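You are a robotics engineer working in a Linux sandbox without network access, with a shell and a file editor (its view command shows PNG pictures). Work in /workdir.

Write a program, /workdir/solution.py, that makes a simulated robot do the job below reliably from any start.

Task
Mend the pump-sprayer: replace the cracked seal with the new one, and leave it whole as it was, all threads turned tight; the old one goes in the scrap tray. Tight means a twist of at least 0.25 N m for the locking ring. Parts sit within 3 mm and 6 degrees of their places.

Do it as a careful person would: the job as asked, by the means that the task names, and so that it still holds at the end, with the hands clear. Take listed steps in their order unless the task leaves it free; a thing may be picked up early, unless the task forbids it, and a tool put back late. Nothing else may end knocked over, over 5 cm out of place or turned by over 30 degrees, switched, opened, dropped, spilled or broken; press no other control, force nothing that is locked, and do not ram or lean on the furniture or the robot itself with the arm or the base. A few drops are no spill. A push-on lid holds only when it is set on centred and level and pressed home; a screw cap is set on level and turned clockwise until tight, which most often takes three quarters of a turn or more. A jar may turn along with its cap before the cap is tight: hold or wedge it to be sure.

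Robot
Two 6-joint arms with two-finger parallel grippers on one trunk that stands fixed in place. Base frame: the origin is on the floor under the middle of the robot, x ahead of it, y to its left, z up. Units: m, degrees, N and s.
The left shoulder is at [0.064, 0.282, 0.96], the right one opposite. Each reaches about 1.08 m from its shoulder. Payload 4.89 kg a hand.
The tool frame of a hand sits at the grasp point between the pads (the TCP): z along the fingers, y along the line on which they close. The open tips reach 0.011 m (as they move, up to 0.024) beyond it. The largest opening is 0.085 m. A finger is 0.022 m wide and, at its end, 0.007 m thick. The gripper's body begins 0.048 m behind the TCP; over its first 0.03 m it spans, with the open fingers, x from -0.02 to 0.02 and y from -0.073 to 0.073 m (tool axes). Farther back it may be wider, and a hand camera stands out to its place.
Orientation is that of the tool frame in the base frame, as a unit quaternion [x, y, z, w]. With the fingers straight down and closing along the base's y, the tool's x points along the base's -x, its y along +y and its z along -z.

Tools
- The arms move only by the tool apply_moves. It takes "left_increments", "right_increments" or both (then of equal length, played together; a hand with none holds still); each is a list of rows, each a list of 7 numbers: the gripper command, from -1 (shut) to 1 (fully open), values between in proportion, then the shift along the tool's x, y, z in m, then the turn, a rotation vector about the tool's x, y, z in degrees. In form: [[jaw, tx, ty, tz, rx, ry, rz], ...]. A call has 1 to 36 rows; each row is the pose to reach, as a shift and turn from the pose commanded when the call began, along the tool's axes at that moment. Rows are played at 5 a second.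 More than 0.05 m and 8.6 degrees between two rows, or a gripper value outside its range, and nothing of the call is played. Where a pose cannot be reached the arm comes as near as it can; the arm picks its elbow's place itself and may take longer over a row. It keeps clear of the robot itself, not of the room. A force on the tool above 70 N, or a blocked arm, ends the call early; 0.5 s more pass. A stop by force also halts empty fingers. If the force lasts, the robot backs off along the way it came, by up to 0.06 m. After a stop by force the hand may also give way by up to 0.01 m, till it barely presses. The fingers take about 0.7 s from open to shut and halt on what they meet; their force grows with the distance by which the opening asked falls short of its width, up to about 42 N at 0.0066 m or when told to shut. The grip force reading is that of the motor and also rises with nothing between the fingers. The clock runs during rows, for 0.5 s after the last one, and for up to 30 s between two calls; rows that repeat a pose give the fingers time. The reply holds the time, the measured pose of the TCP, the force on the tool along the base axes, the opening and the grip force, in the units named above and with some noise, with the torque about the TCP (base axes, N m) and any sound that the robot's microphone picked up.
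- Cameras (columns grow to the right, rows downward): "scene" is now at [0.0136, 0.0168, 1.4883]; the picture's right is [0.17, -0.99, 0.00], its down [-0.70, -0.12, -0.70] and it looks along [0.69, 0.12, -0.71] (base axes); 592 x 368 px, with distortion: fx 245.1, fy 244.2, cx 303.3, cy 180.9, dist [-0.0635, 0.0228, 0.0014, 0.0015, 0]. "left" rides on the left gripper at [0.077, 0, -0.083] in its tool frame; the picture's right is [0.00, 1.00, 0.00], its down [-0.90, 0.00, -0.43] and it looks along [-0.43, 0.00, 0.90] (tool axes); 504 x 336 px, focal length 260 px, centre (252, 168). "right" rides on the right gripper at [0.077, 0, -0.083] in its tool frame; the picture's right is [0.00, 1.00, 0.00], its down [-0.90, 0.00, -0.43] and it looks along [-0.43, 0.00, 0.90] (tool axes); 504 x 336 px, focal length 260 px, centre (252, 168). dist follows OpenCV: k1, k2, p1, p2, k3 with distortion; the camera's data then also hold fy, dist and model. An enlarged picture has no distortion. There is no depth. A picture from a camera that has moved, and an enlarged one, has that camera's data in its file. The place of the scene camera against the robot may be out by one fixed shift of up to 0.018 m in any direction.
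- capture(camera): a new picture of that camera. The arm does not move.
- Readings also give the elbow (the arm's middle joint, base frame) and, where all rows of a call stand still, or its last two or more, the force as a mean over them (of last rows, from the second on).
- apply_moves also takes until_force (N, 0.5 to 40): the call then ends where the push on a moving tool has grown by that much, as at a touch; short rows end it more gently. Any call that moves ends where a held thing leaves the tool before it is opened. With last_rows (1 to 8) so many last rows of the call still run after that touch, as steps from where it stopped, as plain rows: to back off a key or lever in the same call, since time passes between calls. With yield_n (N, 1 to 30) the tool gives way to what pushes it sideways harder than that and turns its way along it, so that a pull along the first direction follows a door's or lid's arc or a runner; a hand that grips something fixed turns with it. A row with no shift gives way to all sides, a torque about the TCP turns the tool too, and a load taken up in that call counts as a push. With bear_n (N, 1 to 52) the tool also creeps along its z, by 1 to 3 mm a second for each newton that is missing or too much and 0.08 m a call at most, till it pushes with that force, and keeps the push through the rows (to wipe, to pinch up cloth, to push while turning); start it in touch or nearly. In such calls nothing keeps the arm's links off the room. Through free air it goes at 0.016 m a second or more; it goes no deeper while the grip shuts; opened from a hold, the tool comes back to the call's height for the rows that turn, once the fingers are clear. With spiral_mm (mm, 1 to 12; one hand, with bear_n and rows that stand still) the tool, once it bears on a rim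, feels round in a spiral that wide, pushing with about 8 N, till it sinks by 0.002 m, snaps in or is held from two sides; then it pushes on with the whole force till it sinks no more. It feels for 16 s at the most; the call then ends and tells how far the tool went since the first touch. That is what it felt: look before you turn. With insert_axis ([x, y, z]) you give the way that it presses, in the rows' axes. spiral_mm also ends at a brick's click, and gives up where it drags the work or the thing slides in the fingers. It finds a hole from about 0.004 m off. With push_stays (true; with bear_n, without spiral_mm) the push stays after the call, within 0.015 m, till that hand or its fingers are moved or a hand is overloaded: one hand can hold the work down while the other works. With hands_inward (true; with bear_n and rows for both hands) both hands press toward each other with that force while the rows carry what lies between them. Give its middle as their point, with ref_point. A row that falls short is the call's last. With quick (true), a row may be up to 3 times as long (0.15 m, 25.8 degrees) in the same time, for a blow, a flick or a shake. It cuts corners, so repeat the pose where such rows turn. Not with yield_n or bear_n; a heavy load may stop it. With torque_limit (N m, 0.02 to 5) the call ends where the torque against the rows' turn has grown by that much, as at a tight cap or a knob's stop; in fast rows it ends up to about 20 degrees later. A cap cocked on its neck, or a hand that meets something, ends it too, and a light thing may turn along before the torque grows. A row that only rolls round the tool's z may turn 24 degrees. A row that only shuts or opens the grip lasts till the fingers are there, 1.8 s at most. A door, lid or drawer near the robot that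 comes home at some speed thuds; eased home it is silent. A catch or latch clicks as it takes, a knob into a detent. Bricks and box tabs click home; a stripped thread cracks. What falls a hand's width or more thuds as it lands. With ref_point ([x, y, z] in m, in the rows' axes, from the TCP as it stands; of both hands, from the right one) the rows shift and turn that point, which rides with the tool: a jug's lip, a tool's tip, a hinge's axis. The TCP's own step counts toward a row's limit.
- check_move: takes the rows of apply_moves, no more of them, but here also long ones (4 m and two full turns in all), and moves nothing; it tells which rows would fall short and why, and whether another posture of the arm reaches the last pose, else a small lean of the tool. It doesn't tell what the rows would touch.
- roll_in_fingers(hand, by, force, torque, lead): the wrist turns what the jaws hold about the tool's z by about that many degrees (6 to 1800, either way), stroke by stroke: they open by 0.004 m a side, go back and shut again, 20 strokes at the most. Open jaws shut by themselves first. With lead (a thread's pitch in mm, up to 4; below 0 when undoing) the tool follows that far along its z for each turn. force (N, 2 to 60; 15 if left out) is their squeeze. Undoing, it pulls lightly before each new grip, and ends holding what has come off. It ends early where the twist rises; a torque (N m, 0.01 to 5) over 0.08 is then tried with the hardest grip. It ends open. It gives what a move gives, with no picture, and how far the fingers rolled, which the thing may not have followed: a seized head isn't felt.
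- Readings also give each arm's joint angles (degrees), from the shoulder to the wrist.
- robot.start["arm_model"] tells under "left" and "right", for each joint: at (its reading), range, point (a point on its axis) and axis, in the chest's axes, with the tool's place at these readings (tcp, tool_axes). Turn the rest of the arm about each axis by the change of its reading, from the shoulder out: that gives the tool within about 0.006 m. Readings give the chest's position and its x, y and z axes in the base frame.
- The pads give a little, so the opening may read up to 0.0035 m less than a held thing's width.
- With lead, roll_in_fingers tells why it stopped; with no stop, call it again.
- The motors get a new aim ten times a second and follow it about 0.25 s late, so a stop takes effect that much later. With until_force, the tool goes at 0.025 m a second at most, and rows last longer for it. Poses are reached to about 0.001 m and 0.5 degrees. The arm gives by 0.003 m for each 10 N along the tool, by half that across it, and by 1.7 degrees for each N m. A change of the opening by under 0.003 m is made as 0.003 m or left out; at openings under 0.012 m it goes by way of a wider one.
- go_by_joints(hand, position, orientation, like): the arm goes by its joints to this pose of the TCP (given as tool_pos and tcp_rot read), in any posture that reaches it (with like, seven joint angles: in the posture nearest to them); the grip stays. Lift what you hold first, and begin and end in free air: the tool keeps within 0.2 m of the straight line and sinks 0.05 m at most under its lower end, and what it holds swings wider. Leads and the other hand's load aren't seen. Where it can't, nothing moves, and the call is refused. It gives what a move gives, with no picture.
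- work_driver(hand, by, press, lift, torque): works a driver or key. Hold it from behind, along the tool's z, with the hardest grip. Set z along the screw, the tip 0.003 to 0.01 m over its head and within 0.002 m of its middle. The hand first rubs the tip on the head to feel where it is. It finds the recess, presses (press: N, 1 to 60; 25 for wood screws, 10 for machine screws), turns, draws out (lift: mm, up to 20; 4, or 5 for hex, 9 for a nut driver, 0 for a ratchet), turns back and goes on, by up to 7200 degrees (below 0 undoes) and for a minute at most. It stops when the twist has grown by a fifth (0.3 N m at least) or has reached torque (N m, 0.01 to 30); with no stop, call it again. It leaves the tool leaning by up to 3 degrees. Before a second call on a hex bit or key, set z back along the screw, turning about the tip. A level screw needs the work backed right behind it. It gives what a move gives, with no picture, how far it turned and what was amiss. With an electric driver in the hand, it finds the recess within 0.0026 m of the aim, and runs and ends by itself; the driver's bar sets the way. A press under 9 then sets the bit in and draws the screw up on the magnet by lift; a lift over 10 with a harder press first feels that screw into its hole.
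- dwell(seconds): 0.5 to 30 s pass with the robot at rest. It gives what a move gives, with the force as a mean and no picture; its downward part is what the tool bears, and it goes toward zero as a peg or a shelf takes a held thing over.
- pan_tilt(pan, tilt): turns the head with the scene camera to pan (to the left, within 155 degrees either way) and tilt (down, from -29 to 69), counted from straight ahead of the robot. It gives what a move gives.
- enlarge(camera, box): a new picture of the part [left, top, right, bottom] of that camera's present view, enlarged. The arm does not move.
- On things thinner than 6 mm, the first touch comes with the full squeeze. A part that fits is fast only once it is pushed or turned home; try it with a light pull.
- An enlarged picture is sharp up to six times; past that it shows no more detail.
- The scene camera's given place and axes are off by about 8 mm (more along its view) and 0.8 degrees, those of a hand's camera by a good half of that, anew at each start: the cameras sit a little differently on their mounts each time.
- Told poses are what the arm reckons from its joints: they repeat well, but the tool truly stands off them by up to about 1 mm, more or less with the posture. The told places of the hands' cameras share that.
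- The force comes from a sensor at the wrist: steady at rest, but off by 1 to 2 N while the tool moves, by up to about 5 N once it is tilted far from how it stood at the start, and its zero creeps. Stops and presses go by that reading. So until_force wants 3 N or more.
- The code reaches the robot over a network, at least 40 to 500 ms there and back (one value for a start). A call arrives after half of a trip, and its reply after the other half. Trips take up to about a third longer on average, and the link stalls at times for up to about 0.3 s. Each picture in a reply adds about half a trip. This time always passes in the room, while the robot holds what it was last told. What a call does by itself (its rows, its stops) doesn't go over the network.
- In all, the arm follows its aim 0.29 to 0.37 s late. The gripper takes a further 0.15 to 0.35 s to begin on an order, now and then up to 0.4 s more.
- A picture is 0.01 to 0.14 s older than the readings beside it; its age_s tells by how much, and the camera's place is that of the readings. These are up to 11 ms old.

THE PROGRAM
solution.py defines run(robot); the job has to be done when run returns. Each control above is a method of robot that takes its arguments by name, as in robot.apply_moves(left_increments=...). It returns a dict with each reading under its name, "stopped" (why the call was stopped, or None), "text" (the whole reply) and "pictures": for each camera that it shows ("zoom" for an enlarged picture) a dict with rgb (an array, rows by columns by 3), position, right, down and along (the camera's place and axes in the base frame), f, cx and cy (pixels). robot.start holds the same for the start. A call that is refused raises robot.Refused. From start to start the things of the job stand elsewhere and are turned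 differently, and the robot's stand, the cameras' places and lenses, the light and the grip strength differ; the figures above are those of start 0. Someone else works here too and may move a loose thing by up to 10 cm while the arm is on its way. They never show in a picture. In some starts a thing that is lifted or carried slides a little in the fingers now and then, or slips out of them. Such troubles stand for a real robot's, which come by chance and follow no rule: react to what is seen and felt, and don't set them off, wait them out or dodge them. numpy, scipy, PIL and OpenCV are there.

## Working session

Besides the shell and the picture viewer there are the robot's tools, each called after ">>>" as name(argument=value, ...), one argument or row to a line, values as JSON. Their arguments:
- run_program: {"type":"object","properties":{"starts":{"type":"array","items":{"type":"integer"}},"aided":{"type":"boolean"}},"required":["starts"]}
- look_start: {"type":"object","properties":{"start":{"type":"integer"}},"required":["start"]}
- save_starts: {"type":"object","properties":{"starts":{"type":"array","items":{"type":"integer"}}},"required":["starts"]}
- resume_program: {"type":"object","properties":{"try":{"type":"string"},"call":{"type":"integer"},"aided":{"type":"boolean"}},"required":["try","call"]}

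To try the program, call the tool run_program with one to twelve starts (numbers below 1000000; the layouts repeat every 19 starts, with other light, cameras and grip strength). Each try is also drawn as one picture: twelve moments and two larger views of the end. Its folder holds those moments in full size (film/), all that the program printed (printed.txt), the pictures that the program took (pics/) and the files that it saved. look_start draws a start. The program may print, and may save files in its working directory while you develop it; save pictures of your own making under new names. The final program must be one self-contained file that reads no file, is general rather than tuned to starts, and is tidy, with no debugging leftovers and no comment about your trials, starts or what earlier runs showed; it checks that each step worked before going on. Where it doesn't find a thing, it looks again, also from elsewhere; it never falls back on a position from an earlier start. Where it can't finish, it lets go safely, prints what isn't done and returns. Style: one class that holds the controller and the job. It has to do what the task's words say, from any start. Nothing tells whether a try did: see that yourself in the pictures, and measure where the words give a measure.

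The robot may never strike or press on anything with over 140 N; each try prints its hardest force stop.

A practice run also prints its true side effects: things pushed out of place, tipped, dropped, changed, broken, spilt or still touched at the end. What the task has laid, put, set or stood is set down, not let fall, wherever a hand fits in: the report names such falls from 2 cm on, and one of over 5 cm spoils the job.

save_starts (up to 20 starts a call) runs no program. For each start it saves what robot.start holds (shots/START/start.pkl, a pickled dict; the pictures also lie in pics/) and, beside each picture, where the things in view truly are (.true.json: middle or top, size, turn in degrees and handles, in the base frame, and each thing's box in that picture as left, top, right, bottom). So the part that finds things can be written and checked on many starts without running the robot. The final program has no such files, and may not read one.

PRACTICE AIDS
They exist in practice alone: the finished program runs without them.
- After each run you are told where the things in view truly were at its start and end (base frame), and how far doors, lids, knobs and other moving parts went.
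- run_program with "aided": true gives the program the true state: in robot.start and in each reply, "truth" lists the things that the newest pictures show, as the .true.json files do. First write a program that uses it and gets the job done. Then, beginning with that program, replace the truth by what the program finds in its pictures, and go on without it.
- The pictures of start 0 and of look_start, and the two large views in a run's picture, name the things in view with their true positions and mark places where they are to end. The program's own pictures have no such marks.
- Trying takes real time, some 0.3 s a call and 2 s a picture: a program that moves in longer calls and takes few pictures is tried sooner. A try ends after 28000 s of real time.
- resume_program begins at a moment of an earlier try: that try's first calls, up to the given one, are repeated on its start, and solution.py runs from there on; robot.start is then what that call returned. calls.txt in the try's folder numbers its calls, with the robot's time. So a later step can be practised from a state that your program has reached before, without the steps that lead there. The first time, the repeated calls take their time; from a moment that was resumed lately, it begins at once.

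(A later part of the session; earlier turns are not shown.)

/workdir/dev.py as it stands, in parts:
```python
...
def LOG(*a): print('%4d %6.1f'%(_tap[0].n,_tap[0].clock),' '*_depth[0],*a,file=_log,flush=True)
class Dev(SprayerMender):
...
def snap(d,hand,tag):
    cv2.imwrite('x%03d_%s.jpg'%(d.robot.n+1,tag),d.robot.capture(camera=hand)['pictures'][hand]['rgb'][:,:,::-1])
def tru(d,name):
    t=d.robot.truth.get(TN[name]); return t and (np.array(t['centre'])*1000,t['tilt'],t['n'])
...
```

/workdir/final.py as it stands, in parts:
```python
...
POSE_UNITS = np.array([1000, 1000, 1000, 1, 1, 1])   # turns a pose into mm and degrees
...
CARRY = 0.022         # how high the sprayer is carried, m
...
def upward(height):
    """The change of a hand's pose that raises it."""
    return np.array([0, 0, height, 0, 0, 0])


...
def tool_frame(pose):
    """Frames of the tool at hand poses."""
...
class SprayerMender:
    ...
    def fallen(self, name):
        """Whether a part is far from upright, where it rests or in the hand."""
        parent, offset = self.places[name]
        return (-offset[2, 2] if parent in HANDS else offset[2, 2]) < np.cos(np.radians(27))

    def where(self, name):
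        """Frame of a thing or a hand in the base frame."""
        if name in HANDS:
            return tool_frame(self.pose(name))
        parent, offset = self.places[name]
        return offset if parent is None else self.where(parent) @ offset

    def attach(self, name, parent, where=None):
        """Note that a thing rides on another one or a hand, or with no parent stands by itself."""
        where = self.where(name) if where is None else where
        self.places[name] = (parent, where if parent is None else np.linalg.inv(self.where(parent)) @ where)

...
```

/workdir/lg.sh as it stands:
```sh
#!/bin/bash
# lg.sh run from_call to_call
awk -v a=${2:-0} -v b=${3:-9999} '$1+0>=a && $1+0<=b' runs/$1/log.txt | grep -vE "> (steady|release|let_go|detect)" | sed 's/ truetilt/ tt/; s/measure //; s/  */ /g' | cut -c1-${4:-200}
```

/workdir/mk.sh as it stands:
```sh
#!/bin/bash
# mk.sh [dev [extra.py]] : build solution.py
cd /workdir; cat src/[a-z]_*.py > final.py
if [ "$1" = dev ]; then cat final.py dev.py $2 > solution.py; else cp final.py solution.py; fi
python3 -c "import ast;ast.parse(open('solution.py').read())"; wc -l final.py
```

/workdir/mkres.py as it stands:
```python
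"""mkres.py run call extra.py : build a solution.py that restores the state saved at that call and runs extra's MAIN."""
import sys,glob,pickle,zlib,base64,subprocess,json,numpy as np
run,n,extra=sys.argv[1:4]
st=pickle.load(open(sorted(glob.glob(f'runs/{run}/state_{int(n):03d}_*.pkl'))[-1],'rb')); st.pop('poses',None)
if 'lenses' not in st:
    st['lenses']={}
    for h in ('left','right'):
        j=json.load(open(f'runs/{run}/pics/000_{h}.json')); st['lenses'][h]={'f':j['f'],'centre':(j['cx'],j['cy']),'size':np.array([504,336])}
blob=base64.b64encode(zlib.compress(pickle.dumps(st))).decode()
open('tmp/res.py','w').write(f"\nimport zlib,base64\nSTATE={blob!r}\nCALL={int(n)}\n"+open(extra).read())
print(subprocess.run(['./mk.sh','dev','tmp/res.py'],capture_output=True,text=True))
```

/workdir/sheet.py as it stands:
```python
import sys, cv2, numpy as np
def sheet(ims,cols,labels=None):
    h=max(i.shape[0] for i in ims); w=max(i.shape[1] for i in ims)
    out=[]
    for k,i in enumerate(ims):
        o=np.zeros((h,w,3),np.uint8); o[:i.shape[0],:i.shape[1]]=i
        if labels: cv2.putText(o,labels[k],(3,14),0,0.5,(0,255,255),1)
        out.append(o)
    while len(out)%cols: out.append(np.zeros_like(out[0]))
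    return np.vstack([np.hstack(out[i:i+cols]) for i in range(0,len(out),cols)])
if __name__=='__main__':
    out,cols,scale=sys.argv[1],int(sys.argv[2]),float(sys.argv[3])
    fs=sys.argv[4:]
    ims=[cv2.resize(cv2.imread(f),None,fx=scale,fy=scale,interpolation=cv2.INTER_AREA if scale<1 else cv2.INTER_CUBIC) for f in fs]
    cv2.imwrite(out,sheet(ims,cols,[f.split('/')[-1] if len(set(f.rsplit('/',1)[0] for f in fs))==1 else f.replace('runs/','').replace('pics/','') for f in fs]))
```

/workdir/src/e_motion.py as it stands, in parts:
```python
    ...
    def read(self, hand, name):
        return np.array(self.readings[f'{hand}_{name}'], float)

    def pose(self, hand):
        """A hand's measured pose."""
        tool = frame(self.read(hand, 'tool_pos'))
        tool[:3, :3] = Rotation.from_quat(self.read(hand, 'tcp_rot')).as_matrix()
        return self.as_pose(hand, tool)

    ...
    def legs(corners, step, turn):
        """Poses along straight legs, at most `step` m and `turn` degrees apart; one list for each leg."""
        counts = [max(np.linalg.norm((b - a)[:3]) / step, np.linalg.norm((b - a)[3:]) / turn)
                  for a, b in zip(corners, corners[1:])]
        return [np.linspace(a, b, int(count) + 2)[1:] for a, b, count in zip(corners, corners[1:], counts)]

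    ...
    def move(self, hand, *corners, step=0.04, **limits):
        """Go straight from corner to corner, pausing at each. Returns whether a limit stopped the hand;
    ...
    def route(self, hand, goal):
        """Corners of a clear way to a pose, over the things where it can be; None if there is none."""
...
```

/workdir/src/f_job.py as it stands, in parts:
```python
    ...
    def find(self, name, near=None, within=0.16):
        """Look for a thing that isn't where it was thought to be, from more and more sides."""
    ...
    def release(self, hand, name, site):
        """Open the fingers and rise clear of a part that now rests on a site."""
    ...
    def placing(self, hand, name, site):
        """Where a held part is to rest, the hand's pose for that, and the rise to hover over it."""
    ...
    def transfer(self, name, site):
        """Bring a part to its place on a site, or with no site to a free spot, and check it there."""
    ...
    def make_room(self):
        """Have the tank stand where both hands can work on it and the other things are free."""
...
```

```bash
cd /workdir && ./lg.sh 070_start417 182 300 190 | grep -v "guarded left free"
```

```text
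 184 560.9 new seal on None: ok e0.95 c1.00 at [ 631.7 -152.5 921. ] lean 179.7 moved [ 1. -1.6 11.4] err [ 0.7 0.5 -3. ] tt 180 
 184 560.9 travel left [ 624.5 -157.1 983. 212.6 30. 0. ]
 186 563.9 new seal on None: ok e0.93 c1.00 at [ 632.3 -151.9 921.5] lean 179.8 moved [ 0.6 0.6 -1.9] err [ 1.3 1. -2.5] tt 180 
 189 569.3 new seal on None: ok e0.94 c1.00 at [ 632. -152.2 922.3] lean 179.4 moved [-0.3 -0.2 -1.1] err [ 0.9 0.8 -1.7] tt 180 
 191 574.0 grip left 0.03 -> 0.032 N 7.0 F [0.8 1.2 0.8]
 191 574.0 lift [0.0, 0.0, 30.0]
 193 576.8 new seal on left: ok e0.94 c1.00 at [ 631.1 -152.2 953.2] lean 179.1 moved [-1.5 -0.3 0. ] err [ 0. -0.3 -0.8] tt 180 rel [ 0.3 0.2 16.9] w 32.0 N 6.8
 193 576.8 > set_down left new seal None
 193 576.8 travel left [529.2 119.1 970. 74.6 -59.2 0.3]
 196 593.9 new seal on left: ok e0.91 c1.00 at [532.8 134.1 963.6] lean 89.5 moved [-0.2 1. 1.2] err [0.5 0.9 0.7] tt 91 rel [ 1.8 -0.3 17. ] w 32.0 N 7.1
 196 593.9 travel left [ 497.5 -115.2 968.9 -2.9 -58.9 2.5]
 199 608.8 new seal on left: ok e0.88 c0.97 at [ 513.6 -114.4 961.3] lean 89.9 moved [-0.4 1.1 0. ] err [0.6 0.6 1.3] tt 91 rel [ 1.6 -1.3 16.7] w 32.0 N 6.5
 201 613.8 guarded left stop short [-0.1 -0.5 8.1] z 939.9 F [ 1.7 3.1 -2.5]
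 202 616.1 grip left 0.062 -> 0.0626 N 0.1 F [ 1.5 3.1 -2.2]
 203 617.9 > take new seal
 203 617.9 > grasp left new seal
 203 617.9 travel left [ 526.5 -115.8 994.9 0.3 0. 0. ]
 205 620.8 new seal on None: ok e0.96 c1.00 at [ 512.1 -114.5 931.1] lean 90.8 moved [-0.4 1.4 -1.8] err [ 1.1 0.5 -1. ] tt 90 
 208 625.9 new seal on None: ok e0.97 c1.00 at [ 511.4 -114.3 930.8] lean 91.1 moved [-0.7 0.2 -1.1] err [ 0.4 0.7 -1.4] tt 90 
 210 630.2 grip left 0.03 -> 0.0316 N 6.9 F [ 0.4 -0.9 2. ]
 210 630.2 lift [0.0, 0.0, 30.0]
 212 633.0 new seal on left: ok e0.98 c0.99 at [ 513.3 -113.7 961.4] lean 91.3 moved [ 1.5 0.3 -0.2] err [1.3 0.3 0.3] tt 90 rel [-12.5 -0.8 17.5] w 31.6 N 7.1
 212 633.0 > set_down left new seal None
 212 633.0 travel left [ 546. -111.8 979.4 149.9 -1.4 0. ]
 215 649.0 new seal on left: ok e0.90 c0.94 at [ 556.5 -117.5 961.4] lean 89.9 moved [ 0.8 0.9 -0.1] err [-0.6 1. 0.5] tt 89 rel [-12.7 0.4 17.5] w 31.6 N 7.1
 217 653.8 guarded left stop short [-0.2 0.1 7.2] z 949.7 F [ 0.7 -0.1 1.4]
 218 656.0 grip left 0.062 -> 0.0626 N 0.0 F [ 0.7 -0.1 0.2]
 219 657.9 > take new seal
 219 657.9 > grasp left new seal
 219 657.9 travel left [ 537. -107.1 991.6 150.2 30. 0. ]
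 221 660.1 new seal on None: ok e0.95 c1.00 at [ 558.4 -118.9 930.1] lean 91.2 moved [ 1.9 -0.7 -1.8] err [ 1.4 -0.4 -2.1] tt 90 
 224 665.4 new seal on None: ok e0.97 c0.99 at [ 558.7 -119.4 930.3] lean 90.4 moved [ 0.3 -0.4 -1.7] err [ 1.7 -0.8 -1.7] tt 90 
 226 669.9 grip left 0.03 -> 0.0299 N 9.9 F [0.5 2. 1.8]
 226 669.9 lift [0.0, 0.0, 30.0]
 228 672.8 new seal on left: ok e0.99 c0.96 at [ 557.6 -117.3 960.2] lean 90.7 moved [-1.4 1.9 -0.8] err [-0.5 0.2 -0.9] tt 90 rel [-9.7 0.6 24.2] w 29.6 N 8.9
 228 672.8 > set_down left new seal None
 228 672.8 travel left [ 541.4 -128.9 959.6 59.9 -60.6 0.1]
 230 678.2 new seal on left: ok e0.90 c0.95 at [ 549.5 -114.5 939.9] lean 0.6 moved [-0.7 0.9 0.6] err [-0.4 0.6 0.9] tt 1 rel [-8.9 -0.5 24.3] w 29.6 N 9.5
 232 682.9 guarded left stop short [ 0.2 -0.6 8.5] z 930.3 F [ 0.3 -0.8 -2.7]
 233 685.2 grip left 0.062 -> 0.0626 N 0.1 F [ 0.5 -0.8 -2.8]
 234 687.0 > take new seal
 234 687.0 > grasp left new seal
 234 687.0 travel left [ 549.8 -114.9 981.8 105.6 0. 0. ]
 236 690.7 new seal on None: ok e0.99 c1.00 at [ 550. -115.4 907.8] lean 0.7 moved [ 0.2 -0.5 -3. ] err [ 0.1 0.5 -2.2] tt 0 
 239 696.1 new seal on None: ok e0.96 c1.00 at [ 550.4 -116.2 907.2] lean 0.3 moved [ 0.3 -0.7 -2.3] err [ 0.4 -0.2 -2.8] tt 0 
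 241 700.4 grip left 0.03 -> 0.0316 N 8.6 F [ 0.3 -0.5 2. ]
 241 700.4 lift [0.0, 0.0, 30.0]
 243 703.2 new seal on left: ok e1.00 c1.00 at [ 550.4 -115.4 935.9] lean 0.4 moved [-0.2 0.9 -2.5] err [ 0.4 -0.4 -2.1] tt 0 rel [ 0.4 0.3 29.9] w 31.6 N 7.7
 243 703.2 > set_down left new seal tank
 243 703.2 travel left [ 645.5 -33.5 1113.2 101. 0.1 0.1]
 246 710.4 tank on None: ok e0.77 c0.91 at [640.9 -9.3 908.4] lean 0.0 moved [-0. -0.7 -1.4] err [ 0.6 0.3 -1.6] tt 0 yawerr -0.6 p0.75 
 247 710.4 new seal on left: ok e0.99 c1.00 at [ 645.1 -33.7 1082.6] lean 0.5 moved [-0.1 -0.9 -0.6] err [ 0.1 -0.7 -3.4] tt 0 rel [-0.5 0.1 30.5] w 31.6 N 8.0
 249 716.0 guarded left stop short [0.4 0.2 5.9] z 1082.7 F [ 0.3 -0.3 1. ]
 250 718.2 grip left 0.062 -> 0.0626 N 0.0 F [ 0.5 -0.4 0.1]
 251 720.1 > press_seal left
 252 720.1 tank on None: ok e0.72 c0.81 at [640.8 -8.3 908.8] lean 0.0 moved [-0.1 1. 0.3] err [ 0.5 1.3 -1.2] tt 0 yawerr -0.6 p0.69 
 252 720.1 new seal on tank: ok e0.95 c0.98 at [ 641.2 -9.3 1051.3] lean 0.3 moved [-0.1 -0.5 -1.2] err [ 0.2 -0.4 -2.7] tt 0 rel [ 1.1 0.2 142.6] 
 253 723.1 grip left 0.03 -> 0.0303 N 0.1 F [ 0.3 -0.6 -0.4]
 255 727.8 guarded left stop short [ 0.2 0.5 12.4] z 1090.7 F [0.4 0.2 1.1]
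 257 731.5 grip left 0.062 -> 0.0626 N 0.1 F [ 0.9 -0.1 -0.4]
 258 731.5 tank on None: ok e0.74 c0.83 at [640.9 -8. 909. ] lean 0.0 moved [0.1 0.3 0.3] err [ 0.6 1.5 -1. ] tt 0 yawerr -0.6 p0.68 
 258 731.5 new seal on tank: ok e0.95 c1.00 at [ 641.2 -9.3 1051.1] lean 0.3 moved [-0. -0.2 -0.5] err [ 0.2 -0.3 -2.9] tt 0 rel [ 1.3 0.1 142. ] 
 258 731.5 END cpu 21 mem 272
```

```bash
cd /workdir && ./lg.sh 061_start422 33 90 210 | head -70; ls runs/061_start422/*.pkl | head -4; sed -n 40,46p runs/061_start422/calls.txt
```

```text
 33 102.6 = None counter 909.8 {'left': array([-5.5, 1. , -2. ]), 'right': array([-0.4, -0.2, 2. ])}
 33 102.6 > calibrate left
 33 102.6 = True counter 909.8 {'left': array([-5.5, 0.4, -1.8]), 'right': array([-0.4, -0.2, 2. ])}
 33 102.6 > calibrate right
 33 102.6 = True counter 909.8 {'left': array([-5.5, 0.4, -1.8]), 'right': array([-0.5, -0.5, 2.2])}
 33 102.6 tank on None: ok e0.79 c0.89 at [728.3 -27.8 911. ] lean 0.0 moved [ 0.2 -0.1 -0.6] p0.72 
 33 102.6 block on None: ok e0.81 c0.96 at [532.4 149.5 909.1] lean 0.0 moved [-0.2 -0. -1.3] 
 33 102.6 tray on None: ok e0.87 c0.97 at [506.3 -71.7 908.8] lean 0.0 moved [-0.1 -0.1 -0.9] 
 33 102.6 new seal on None: ok e0.81 c0.94 at [ 702.7 -101.2 911.3] lean 0.0 moved [-0. -0.2 -0. ] 
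 33 102.6 > make_room
 33 102.6 > shift_tank
 33 102.6 travel left [ 360. 420. 1300. 180. 0. 0.]
 34 120.6 > grasp right tank
 34 120.6 travel right [ 726.6 -30. 1151.7 232.3 10. 0. ]
 36 125.4 tank on None: ok e0.74 c0.94 at [728.5 -27.4 910.2] lean 0.0 moved [ 0.2 0.4 -0.7] p0.87 
 38 131.5 guarded right free short [ 0.3 -0.3 -0.4] z 1080.6 F [1. 0. 0.1]
 39 131.5 tank on None: ok e0.67 c0.92 at [728.2 -28. 911.2] lean 0.0 moved [-0.3 -0.6 0.9] p0.88 
 41 136.2 grip right 0.0 -> 0.0552 N 38.5 F [1.4 0.1 0.6]
 43 140.5 !! apply_moves ['stopped in row 8 (right hand): the held thing left the tool; the commanded pose is now the measured one']
 45 143.7 guarded right stop short [ 0.4 0.2 28.8] z 1110.7 F [ 0.9 -0.8 1.4]
 46 145.7 grip right 0.078 -> 0.0784 N 0.2 F [-0.3 -0.3 0.1]
 47 147.7 RAISE shift_tank RuntimeError('the right hand fell short of its aim')
 47 147.7 > find tank
 47 147.7 travel right [ 360. -420. 1300. 180. 0. 0.]
 48 152.0 travel left [ 608.8 131.5 1269.8 152.3 0. 0. ]
 50 155.8 travel left [ 608.8 131.5 1269.8 77.3 0. 0. ]
 52 159.3 tank on None: ok e0.63 c0.83 at [700.3 36.5 910.3] lean 0.0 moved [-2.5 0.9 0.5] p0.65 
 52 159.3 travel left [ 360. 420. 1300. 180. 0. 0.]
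 53 166.9 > shift_tank
 53 166.9 > grasp right tank
 53 166.9 travel right [ 697.7 35.6 1151.1 198.6 10. 0. ]
 55 171.9 tank on None: FAIL e0.39 c-1.00 at [700.3 36.5 910.3] lean 0.0 moved [0. 0. 0.] p-1.00 
 55 171.9 > find tank
 55 171.9 travel right [ 360. -420. 1300. 180. 0. 0.]
 56 177.3 travel left [ 591.9 101.4 1269.8 149.1 0. 0. ]
 58 181.1 travel left [ 591.9 101.4 1269.8 74.1 0. 0. ]
 60 184.6 tank on None: ok e0.63 c0.80 at [699.5 38. 910.3] lean 0.0 moved [-1. -0. 0.5] p0.61 
 60 184.6 travel left [ 360. 420. 1300. 180. 0. 0.]
 61 192.4 travel right [ 696.8 37.2 1151.1 196.9 10. 0. ]
 63 197.3 tank on None: FAIL e0.46 c-1.00 at [699.5 38. 910.3] lean 0.0 moved [0. 0. 0.] p-1.00 
 63 197.3 > find tank
 63 197.3 travel right [ 360. -420. 1300. 180. 0. 0.]
 64 202.7 travel left [ 592.3 102.1 1269.8 149.1 0. 0. ]
 66 206.5 travel left [ 592.3 102.1 1269.8 74.1 0. 0. ]
 68 210.0 tank on None: ok e0.63 c0.80 at [699.5 38. 910.5] lean 0.0 moved [-6.6 5.7 0.7] p0.61 
 68 210.0 travel left [ 360. 420. 1300. 180. 0. 0.]
 69 217.6 travel right [ 696.8 37.2 1151.2 197. 10. -0. ]
 71 222.5 tank on None: FAIL e0.46 c-1.00 at [699.5 38. 910.5] lean 0.0 moved [0. 0. 0.] p-1.00 
 71 222.5 > find tank
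 71 222.5 travel right [ 360. -420. 1300. 180. 0. 0.]
 72 227.8 travel left [ 592.3 102. 1269.8 149.1 0. 0. ]
 74 231.6 travel left [ 592.3 102. 1269.8 74.1 0. 0. ]
 76 235.1 tank on None: ok e0.64 c0.80 at [699.2 38.2 910.9] lean 0.0 moved [-1.1 0.2 1.1] p0.60 
 76 235.1 travel left [ 360. 420. 1300. 180. 0. 0.]
 77 242.9 travel right [ 696.5 37.4 1151.6 197. 10. -0. ]
 79 247.7 tank on None: FAIL e0.45 c-1.00 at [699.2 38.2 910.9] lean 0.0 moved [0. 0. 0.] p-1.00 
 79 247.7 > find tank
 79 247.7 travel right [ 360. -420. 1300. 180. 0. 0.]
 80 253.0 travel left [ 592.3 102.1 1269.8 149.1 0. 0. ]
 82 256.8 travel left [ 592.3 102.1 1269.8 74.1 0. 0. ]
 84 260.3 tank on None: ok e0.63 c0.80 at [699.4 37.8 910.3] lean 0.0 moved [-4.8 3.4 0.5] p0.62 
 84 260.3 travel left [ 360. 420. 1300. 180. 0. 0.]
 85 268.1 travel right [ 696.7 37. 1151.1 197. 10. -0. ]
 87 272.9 tank on None: FAIL e0.47 c-1.00 at [699.4 37.8 910.3] lean 0.0 moved [0. 0. 0.] p-1.00 
 87 272.9 > find tank
 87 272.9 travel right [ 360. -420. 1300. 180. 0. 0.]
 88 278.3 travel left [ 592.2 101.9 1269.8 149.1 0. 0. ]
 90 282.0 travel left [ 592.2 101.9 1269.8 74.1 0. 0. ]
runs/061_start422/state_033_make_room.pkl
40 133.5 s apply_moves
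41 136.2 s apply_moves
42 138.3 s apply_moves
43 140.5 s apply_moves
44 142.5 s apply_moves
45 143.7 s apply_moves
46 145.7 s apply_moves
```

```bash
cd /workdir && cat > tmp/x1.py <<'E'
def MAIN(d):
    hand='right'
    LOG('w',d.read(hand,'gripper_width'),d.pose(hand)*POSE_UNITS)
    snap(d,hand,'a'); snap(d,'scene','s'); LOG([ (n,tru(d,n)) for n in ('tank','plunger')])
    d.openings['right']=0; d.widths['right']=0.0552
    W=d.where('tank').copy(); W[2,3]+=0.022
    d.attach('tank','right',W)
    lift=upward(CARRY)
    d.move(hand, d.pose(hand) - lift * 1.3, step=0.003, until_force=6)
    d.release(hand, 'tank', None)
    snap(d,hand,'b'); LOG([ (n,tru(d,n)) for n in ('tank','plunger')])
    d.find('tank')
    d.make_room()
    d.transfer('plunger','block')
E
python3 mkres.py 061_start422 33 tmp/x1.py | cut -c1-200
```

```text
CompletedProcess(args=['./mk.sh', 'dev', 'tmp/res.py'], returncode=0, stdout='1641 final.py\n', stderr='')
```

>>> resume_program(
  try="061_start422",
  call=43,
  aided=true,
)

```text
start 422: the program ran to its end; ended at 253 s after 50 calls; force stops 0; side effects: ps tank is still touched; picture: runs/071_start422/film.png
truly, at the start (base frame, m): pump sprayer tank middle [0.731, -0.029, 0.985], turned -24.0 degrees; new seal middle [0.703, -0.101, 0.917], turned 157.0 degrees; pump barrel middle [0.728, -0.028, 1.036], turned -24.0 degrees; pump plunger middle [0.728, -0.028, 1.069], turned -24.0 degrees; locking ring middle [0.728, -0.028, 1.061], turned -24.0 degrees; scrap top [0.506, -0.071, 0.914], turned -48.0 degrees; scrap tray middle [0.506, -0.071, 0.922], turned -48.0 degrees; parts block middle [0.532, 0.151, 0.935], turned -45.0 degrees
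truly, at the end (base frame, m): pump sprayer tank middle [0.7, 0.091, 0.985], turned -76.0 degrees; new seal middle [0.703, -0.101, 0.917], turned 157.0 degrees; pump barrel middle [0.699, 0.095, 1.036], turned -76.0 degrees; pump plunger middle [0.513, 0.131, 0.964], turned -87.0 degrees; locking ring middle [0.699, 0.095, 1.061], turned -76.0 degrees; scrap top [0.506, -0.071, 0.914], turned -48.0 degrees; parts block middle [0.532, 0.151, 0.935], turned -45.0 degrees; leaflet middle [0.813, 0.199, 1.043], turned -45.0 degrees; scrap tray middle [0.506, -0.071, 0.922], turned -48.0 degrees
```

```bash
cd /workdir && ./lg.sh 071_start422 33 50 210 | head -30; python3 sheet.py tmp/s.png 2 1 runs/071_start422/x0*_a.jpg runs/071_start422/x0*_b.jpg
```

```text
 34 141.6 w 0.0428 [ 706. 57.6 1106.6 200.1 9.9 -0.1]
 36 141.6 [('tank', (array([709., 42., 989.]), 5, 36)), ('plunger', (array([ 703., 52., 1073.]), 7, 36))]
 37 143.0 guarded right stop short [-0.3 0.2 28.7] z 1106.7 F [0.9 0.4 1.4]
 38 145.0 grip right 0.078 -> 0.0784 N 0.1 F [0.6 1. 0.3]
 40 146.7 [('tank', (array([711., 36., 985.]), 0, 40)), ('plunger', (array([ 709., 39., 1069.]), 0, 40))]
 40 146.7 > find tank
 40 146.7 travel right [ 360. -420. 1300. 180. 0. 0.]
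 41 151.8 travel left [ 575.2 75.1 1269.8 146.2 0. 0. ]
 43 155.8 travel left [ 575.2 75.1 1269.8 71.2 0. 0. ]
 45 159.1 tank on None: ok e0.83 c0.88 at [709. 37.7 910.1] lean 0.0 moved [1.3 2.4 0.3] err [ 0.4 -0.8 0.1] tt 0 yawerr 0.2 p0.69 
 45 159.1 travel left [ 360. 420. 1300. 180. 0. 0.]
 46 166.5 > make_room
 46 166.5 > shift_tank
 46 166.5 > grasp right tank
 46 166.5 travel right [ 706.5 36.3 1150.8 209.2 10. -0. ]
 48 171.5 tank on None: ok e0.71 c0.96 at [710.1 39.2 909.4] lean 0.0 moved [ 1.1 1.5 -0.7] err [ 1.5 0.7 -0.6] tt 0 yawerr 0.2 p0.89 
 50 177.6 guarded right free short [ 0.3 0.2 -0.1] z 1080.5 F [0.2 0.9 0.5]
```

View /workdir/tmp/s.png

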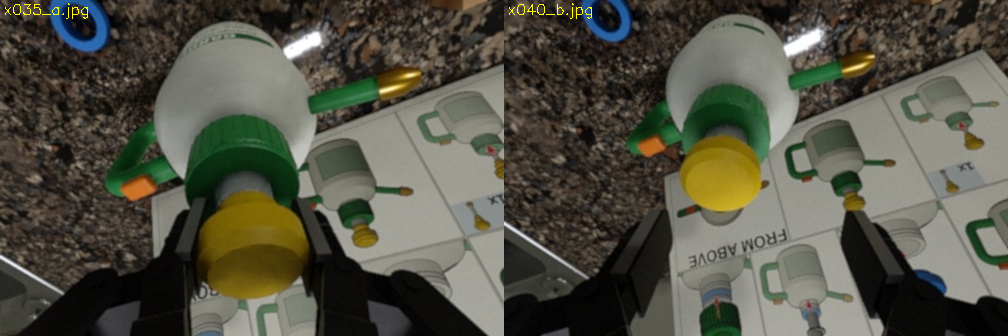

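```bash
cd /workdir && cat > tmp/sab.py <<'E'
_sd=Dev.set_down
def _sab(s,hand,name,site):
    if not hasattr(s,'rng'):
        s.rng=np.random.default_rng(int(s.where('block')[0,3]*1e5)+SEED)
        s.sab=[CASES[i] for i in s.rng.permutation(len(CASES))[:NSAB]]; LOG('SAB',s.sab); print('SAB',s.sab)
    if (name,site) in s.sab and not s.fallen(name):
        s.sab.remove((name,site))
        seat,planned,rise=s.placing(hand,name,site)
        way=s.route(hand,planned+rise)
        pts=np.vstack(s.legs([s.pose(hand),*way],0.03,7))
        ends=np.linalg.norm((pts-pts[0])[:,:2],axis=1); ends/=ends[-1]
        k=int(np.argmax(ends>s.rng.uniform(0.25,0.6)))
        tools=tool_frame(np.vstack([s.pose(hand),pts[:k+4]])[:37]); sh=np.linalg.inv(tools[0])@tools[1:]
        jaw=np.full(len(sh),np.clip(s.openings[hand]/0.0425-1,-1,1)); jaw[max(k-2,0):]=0.9
        rows=np.column_stack([jaw,sh[:,:3,3],Rotation.from_matrix(sh[:,:3,:3]).as_rotvec(degrees=True)]).tolist()
        s.readings=s.robot.apply_moves(**{hand+'_increments':rows}); s.openings[hand]=0.08
        s.readings=s.robot.dwell(seconds=1.5); snap(s,'scene','drop'); LOG('DROPPED',name,tru(s,name)); print('dropped',name,tru(s,name))
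        raise RuntimeError('sabotage')
    return _sd(s,hand,name,site)
Dev.set_down=_sab
CASES=[('plunger', 'block'), ('ring', None), ('barrel', 'block'), ('old seal', 'tray'),('new seal', 'tank'), ('barrel', 'tank'), ('ring', 'tank'), ('plunger', 'tank')]
SEED=0; NSAB=2
E
./mk.sh dev tmp/sab.py
```

```text
1641 final.py
```

>>> run_program(
  starts=[400,401,403,407,408,409],
  aided=true,
)

```text
start 400: the program ran to its end; ended at 911 s after 283 calls; force stops 0; side effects: none; picture: runs/072_start400/film.png
truly, at the start (base frame, m): pump sprayer tank middle [0.679, -0.061, 0.985], turned -70.0 degrees; new seal middle [0.557, -0.116, 0.917], turned 121.0 degrees; pump barrel middle [0.678, -0.057, 1.036], turned -70.0 degrees; pump plunger middle [0.678, -0.057, 1.069], turned -70.0 degrees; locking ring middle [0.678, -0.057, 1.061], turned -70.0 degrees; scrap top [0.434, 0.041, 0.914], turned -69.0 degrees; parts block middle [0.532, 0.151, 0.935], turned -45.0 degrees; scrap tray middle [0.434, 0.041, 0.922], turned -69.0 degrees
truly, at the end (base frame, m): pump sprayer tank middle [0.642, -0.014, 0.985], turned -70.0 degrees; new seal middle [0.557, -0.116, 0.917], turned 121.0 degrees; pump barrel middle [0.572, 0.102, 0.928], turned 153.0 degrees; pump plunger middle [0.513, 0.131, 0.964], turned -75.0 degrees; locking ring middle [0.475, -0.071, 0.925], turned 34.0 degrees; cracked seal middle [0.64, -0.01, 1.061], turned -70.0 degrees; scrap top [0.434, 0.041, 0.914], turned -69.0 degrees
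truly, parts that move: sink unit cupboard door turns from 0 (shut) to 94 (open) degrees: 0 at the start, 0 to 0 on the way, 0 at the end
SAB [('plunger', 'tank'), ('barrel', 'block')]
dropped barrel (array([572., 102., 928.]), 84, 135)
Trying again: sabotage.
Trying again: there is no clear way for the left hand.
Trying again: there is no place to carry the sprayer to.
Trying again: there is no place to carry the sprayer to.
Trying again: there is no place to carry the sprayer to.
Trying again: there is no place to carry the sprayer to.
Trying again: the sprayer could not be moved.
Trying again: there is no place to carry the sprayer to.
Trying again: there is no place to carry the sprayer to.
Trying again: there is no place to carry the sprayer to.
Trying again: there is no place to carry the sprayer to.
Trying again: the sprayer could not be moved.
Trying again: there is no place to carry the sprayer to.
Trying again: there is no place to carry the sprayer to.
Trying again: there is no place to carry the sprayer to.
Trying again: there is no place to carry the sprayer to.
Trying again: the sprayer could not be moved.
Trying again: there is no place to carry the sprayer to.
Trying again: there is no place to carry the sprayer to.
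Trying again: there is no place to carry the sprayer to.
Trying again: there is no place to carry the sprayer to.
Trying again: the sprayer could not be moved.
Stopped: the sprayer could not be moved. Not done: barrel to the block, old seal to the tray, new seal to the tank, barrel to the tank, ring to the tank, plunger to the tank.

start 401: the program ran to its end; ended at 1134 s after 346 calls; force stops 0; side effects: ps old seal is still touched; picture: runs/072_start401/film.png
truly, at the start (base frame, m): pump sprayer tank middle [0.659, 0.006, 0.985], turned 0.0 degrees; new seal middle [0.568, -0.039, 0.917], turned 171.0 degrees; pump barrel middle [0.655, 0.006, 1.036], turned 0.0 degrees; pump plunger middle [0.655, 0.006, 1.069], turned 0.0 degrees; locking ring middle [0.655, 0.006, 1.061], turned 0.0 degrees; scrap top [0.41, 0.115, 0.914], turned -56.0 degrees; parts block middle [0.497, 0.257, 0.935], turned -45.0 degrees; scrap tray middle [0.41, 0.115, 0.922], turned -56.0 degrees; leaflet middle [0.787, 0.287, 1.043], turned -39.0 degrees
truly, at the end (base frame, m): pump sprayer tank middle [0.672, 0.047, 0.985], turned -77.0 degrees; new seal middle [0.568, -0.039, 0.917], turned 171.0 degrees; pump barrel middle [0.517, 0.277, 0.967], turned -106.0 degrees; pump plunger middle [0.478, 0.237, 0.964], turned -76.0 degrees; locking ring middle [0.55, 0.138, 0.925], turned -6.0 degrees; cracked seal middle [0.36, 0.369, 1.291], turned -135.0 degrees; scrap top [0.41, 0.115, 0.914], turned -56.0 degrees; parts block middle [0.497, 0.257, 0.935], turned -45.0 degrees
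SAB [('old seal', 'tray'), ('barrel', 'tank')]
dropped old seal (array([ 527.,   77., 1150.]), 1, 157)
Trying again: sabotage.
Trying again: the old seal is nowhere to be seen.
Trying again: the right hand cannot get at the old seal.
Trying again: the old seal is nowhere to be seen.
Trying again: the old seal is nowhere to be seen.
Trying again: the old seal is nowhere to be seen.
Stopped: the old seal is nowhere to be seen. Not done: old seal to the tray, new seal to the tank, barrel to the tank, ring to the tank, plunger to the tank.

start 403: the program ran to its end; ended at 1107 s after 433 calls; force stops 0; side effects: none; picture: runs/072_start403/film.png
truly, at the start (base frame, m): pump sprayer tank middle [0.731, -0.029, 0.985], turned -24.0 degrees; new seal middle [0.703, -0.101, 0.917], turned 157.0 degrees; pump barrel middle [0.728, -0.028, 1.036], turned -24.0 degrees; pump plunger middle [0.728, -0.028, 1.069], turned -24.0 degrees; locking ring middle [0.728, -0.028, 1.061], turned -24.0 degrees; scrap top [0.506, -0.071, 0.914], turned -48.0 degrees; scrap tray middle [0.506, -0.071, 0.922], turned -48.0 degrees; parts block middle [0.532, 0.151, 0.935], turned -45.0 degrees
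truly, at the end (base frame, m): pump sprayer tank middle [0.729, -0.029, 0.985], turned -21.0 degrees; pump barrel middle [0.726, -0.028, 1.036], turned -37.0 degrees; pump plunger middle [0.726, -0.028, 1.069], turned -21.0 degrees; locking ring middle [0.725, -0.028, 1.061], turned 13.0 degrees; cracked seal middle [0.508, -0.071, 0.921], turned -132.0 degrees; scrap top [0.506, -0.071, 0.914], turned -48.0 degrees
truly, parts that move: sink unit cupboard door turns from 0 (shut) to 94 (open) degrees: 0 at the start, 0 to 0 on the way, 0 at the end
SAB [('barrel', 'tank'), ('old seal', 'tray')]
dropped old seal (array([683., -68., 921.]), 14, 171)
Trying again: sabotage.
dropped barrel (array([553., 170., 967.]), 0, 243)
Trying again: sabotage.
Trying again: the barrel does not sit right.
The sprayer has its new seal and is whole again; the old seal is in the tray.

start 407: the program ran to its end; ended at 887 s after 342 calls; force stops 0; side effects: none; picture: runs/072_start407/film.png
truly, at the start (base frame, m): pump sprayer tank middle [0.602, 0.027, 0.985], turned -43.0 degrees; new seal middle [0.59, -0.058, 0.917], turned 157.0 degrees; pump barrel middle [0.599, 0.029, 1.036], turned -43.0 degrees; pump plunger middle [0.599, 0.029, 1.069], turned -43.0 degrees; locking ring middle [0.599, 0.029, 1.061], turned -43.0 degrees; scrap top [0.405, 0.014, 0.914], turned -44.0 degrees; parts block middle [0.426, 0.257, 0.935], turned -45.0 degrees; scrap tray middle [0.405, 0.014, 0.922], turned -44.0 degrees
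truly, at the end (base frame, m): pump sprayer tank middle [0.654, 0.062, 0.985], turned -89.0 degrees; new seal middle [0.653, 0.067, 1.061], turned 124.0 degrees; pump barrel middle [0.55, -0.025, 0.962], turned -34.0 degrees; pump plunger middle [0.407, 0.236, 0.964], turned -60.0 degrees; locking ring middle [0.489, 0.126, 0.925], turned 13.0 degrees; cracked seal middle [0.405, 0.013, 0.921], turned -45.0 degrees; scrap top [0.405, 0.013, 0.914], turned -44.0 degrees; parts block middle [0.426, 0.257, 0.935], turned -45.0 degrees
truly, parts that move: sink unit cupboard door turns from 0 (shut) to 94 (open) degrees: 0 at the start, 0 to 0 on the way, 0 at the end
SAB [('barrel', 'tank'), ('plunger', 'tank')]
dropped barrel (array([537., 186., 928.]), 84, 205)
Trying again: sabotage.
Trying again: the right hand cannot get at the barrel.
Trying again: the right hand has no room to set the barrel down.
Trying again: the right hand has no room to set the barrel down.
Trying again: the right hand has no room to set the barrel down.
Trying again: the right hand has no room to set the barrel down.
Stopped: the right hand has no room to set the barrel down. Not done: barrel to the tank, ring to the tank, plunger to the tank.

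start 408: the program ran to its end; ended at 1509 s after 263 calls; force stops 0; side effects: ps plunger on the floor; picture: runs/072_start408/film.png
truly, at the start (base frame, m): pump sprayer tank middle [0.691, -0.178, 0.985], turned -30.0 degrees; new seal middle [0.615, -0.136, 0.917], turned 128.0 degrees; pump barrel middle [0.688, -0.176, 1.036], turned -30.0 degrees; pump plunger middle [0.688, -0.176, 1.069], turned -30.0 degrees; locking ring middle [0.688, -0.176, 1.061], turned -30.0 degrees; scrap top [0.451, 0.02, 0.914], turned -47.0 degrees; parts block middle [0.497, 0.186, 0.935], turned -45.0 degrees; scrap tray middle [0.451, 0.02, 0.922], turned -47.0 degrees
truly, at the end (base frame, m): pump sprayer tank middle [0.641, 0.0, 0.985], turned -59.0 degrees; new seal middle [0.615, -0.136, 0.917], turned 128.0 degrees; pump barrel middle [0.639, 0.003, 1.036], turned -59.0 degrees; pump plunger middle [0.159, -0.426, 0.016], turned -115.0 degrees; locking ring middle [0.639, 0.003, 1.061], turned -59.0 degrees; scrap top [0.451, 0.02, 0.914], turned -47.0 degrees
SAB [('plunger', 'block'), ('old seal', 'tray')]
dropped plunger (array([ 169., -409.,   16.]), 82, 65)
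Trying again: sabotage.
Trying again: the plunger is nowhere to be seen.
Trying again: the plunger is nowhere to be seen.
Trying again: the plunger is nowhere to be seen.
Trying again: the plunger is nowhere to be seen.
Trying again: the plunger is nowhere to be seen.
Stopped: the plunger is nowhere to be seen. Not done: plunger to the block, ring to the counter, barrel to the block, old seal to the tray, new seal to the tank, barrel to the tank, ring to the tank, plunger to the tank.

start 409: the program ran to its end; ended at 1473 s after 263 calls; force stops 0; side effects: none; picture: runs/072_start409/film.png
truly, at the start (base frame, m): pump sprayer tank middle [0.689, 0.033, 0.985], turned -41.0 degrees; new seal middle [0.624, -0.146, 0.917], turned 137.0 degrees; pump barrel middle [0.686, 0.035, 1.036], turned -41.0 degrees; pump plunger middle [0.686, 0.035, 1.069], turned -41.0 degrees; locking ring middle [0.686, 0.035, 1.061], turned -41.0 degrees; scrap top [0.466, -0.027, 0.914], turned -65.0 degrees; parts block middle [0.497, 0.186, 0.935], turned -45.0 degrees; scrap tray middle [0.466, -0.027, 0.922], turned -65.0 degrees
truly, at the end (base frame, m): pump sprayer tank middle [0.671, 0.032, 0.985], turned -70.0 degrees; new seal middle [0.624, -0.146, 0.917], turned 137.0 degrees; pump barrel middle [0.67, 0.035, 1.036], turned -70.0 degrees; pump plunger middle [0.903, -0.058, 0.926], turned -105.0 degrees; locking ring middle [0.67, 0.035, 1.061], turned -70.0 degrees; scrap top [0.466, -0.027, 0.914], turned -65.0 degrees
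SAB [('plunger', 'block'), ('old seal', 'tray')]
dropped plunger (array([903., -58., 926.]), 82, 65)
Trying again: sabotage.
Trying again: the plunger is nowhere to be seen.
Trying again: the plunger is nowhere to be seen.
Trying again: the plunger is nowhere to be seen.
Trying again: the plunger is nowhere to be seen.
Trying again: the plunger is nowhere to be seen.
Stopped: the plunger is nowhere to be seen. Not done: plunger to the block, ring to the counter, barrel to the block, old seal to the tray, new seal to the tank, barrel to the tank, ring to the tank, plunger to the tank.
```

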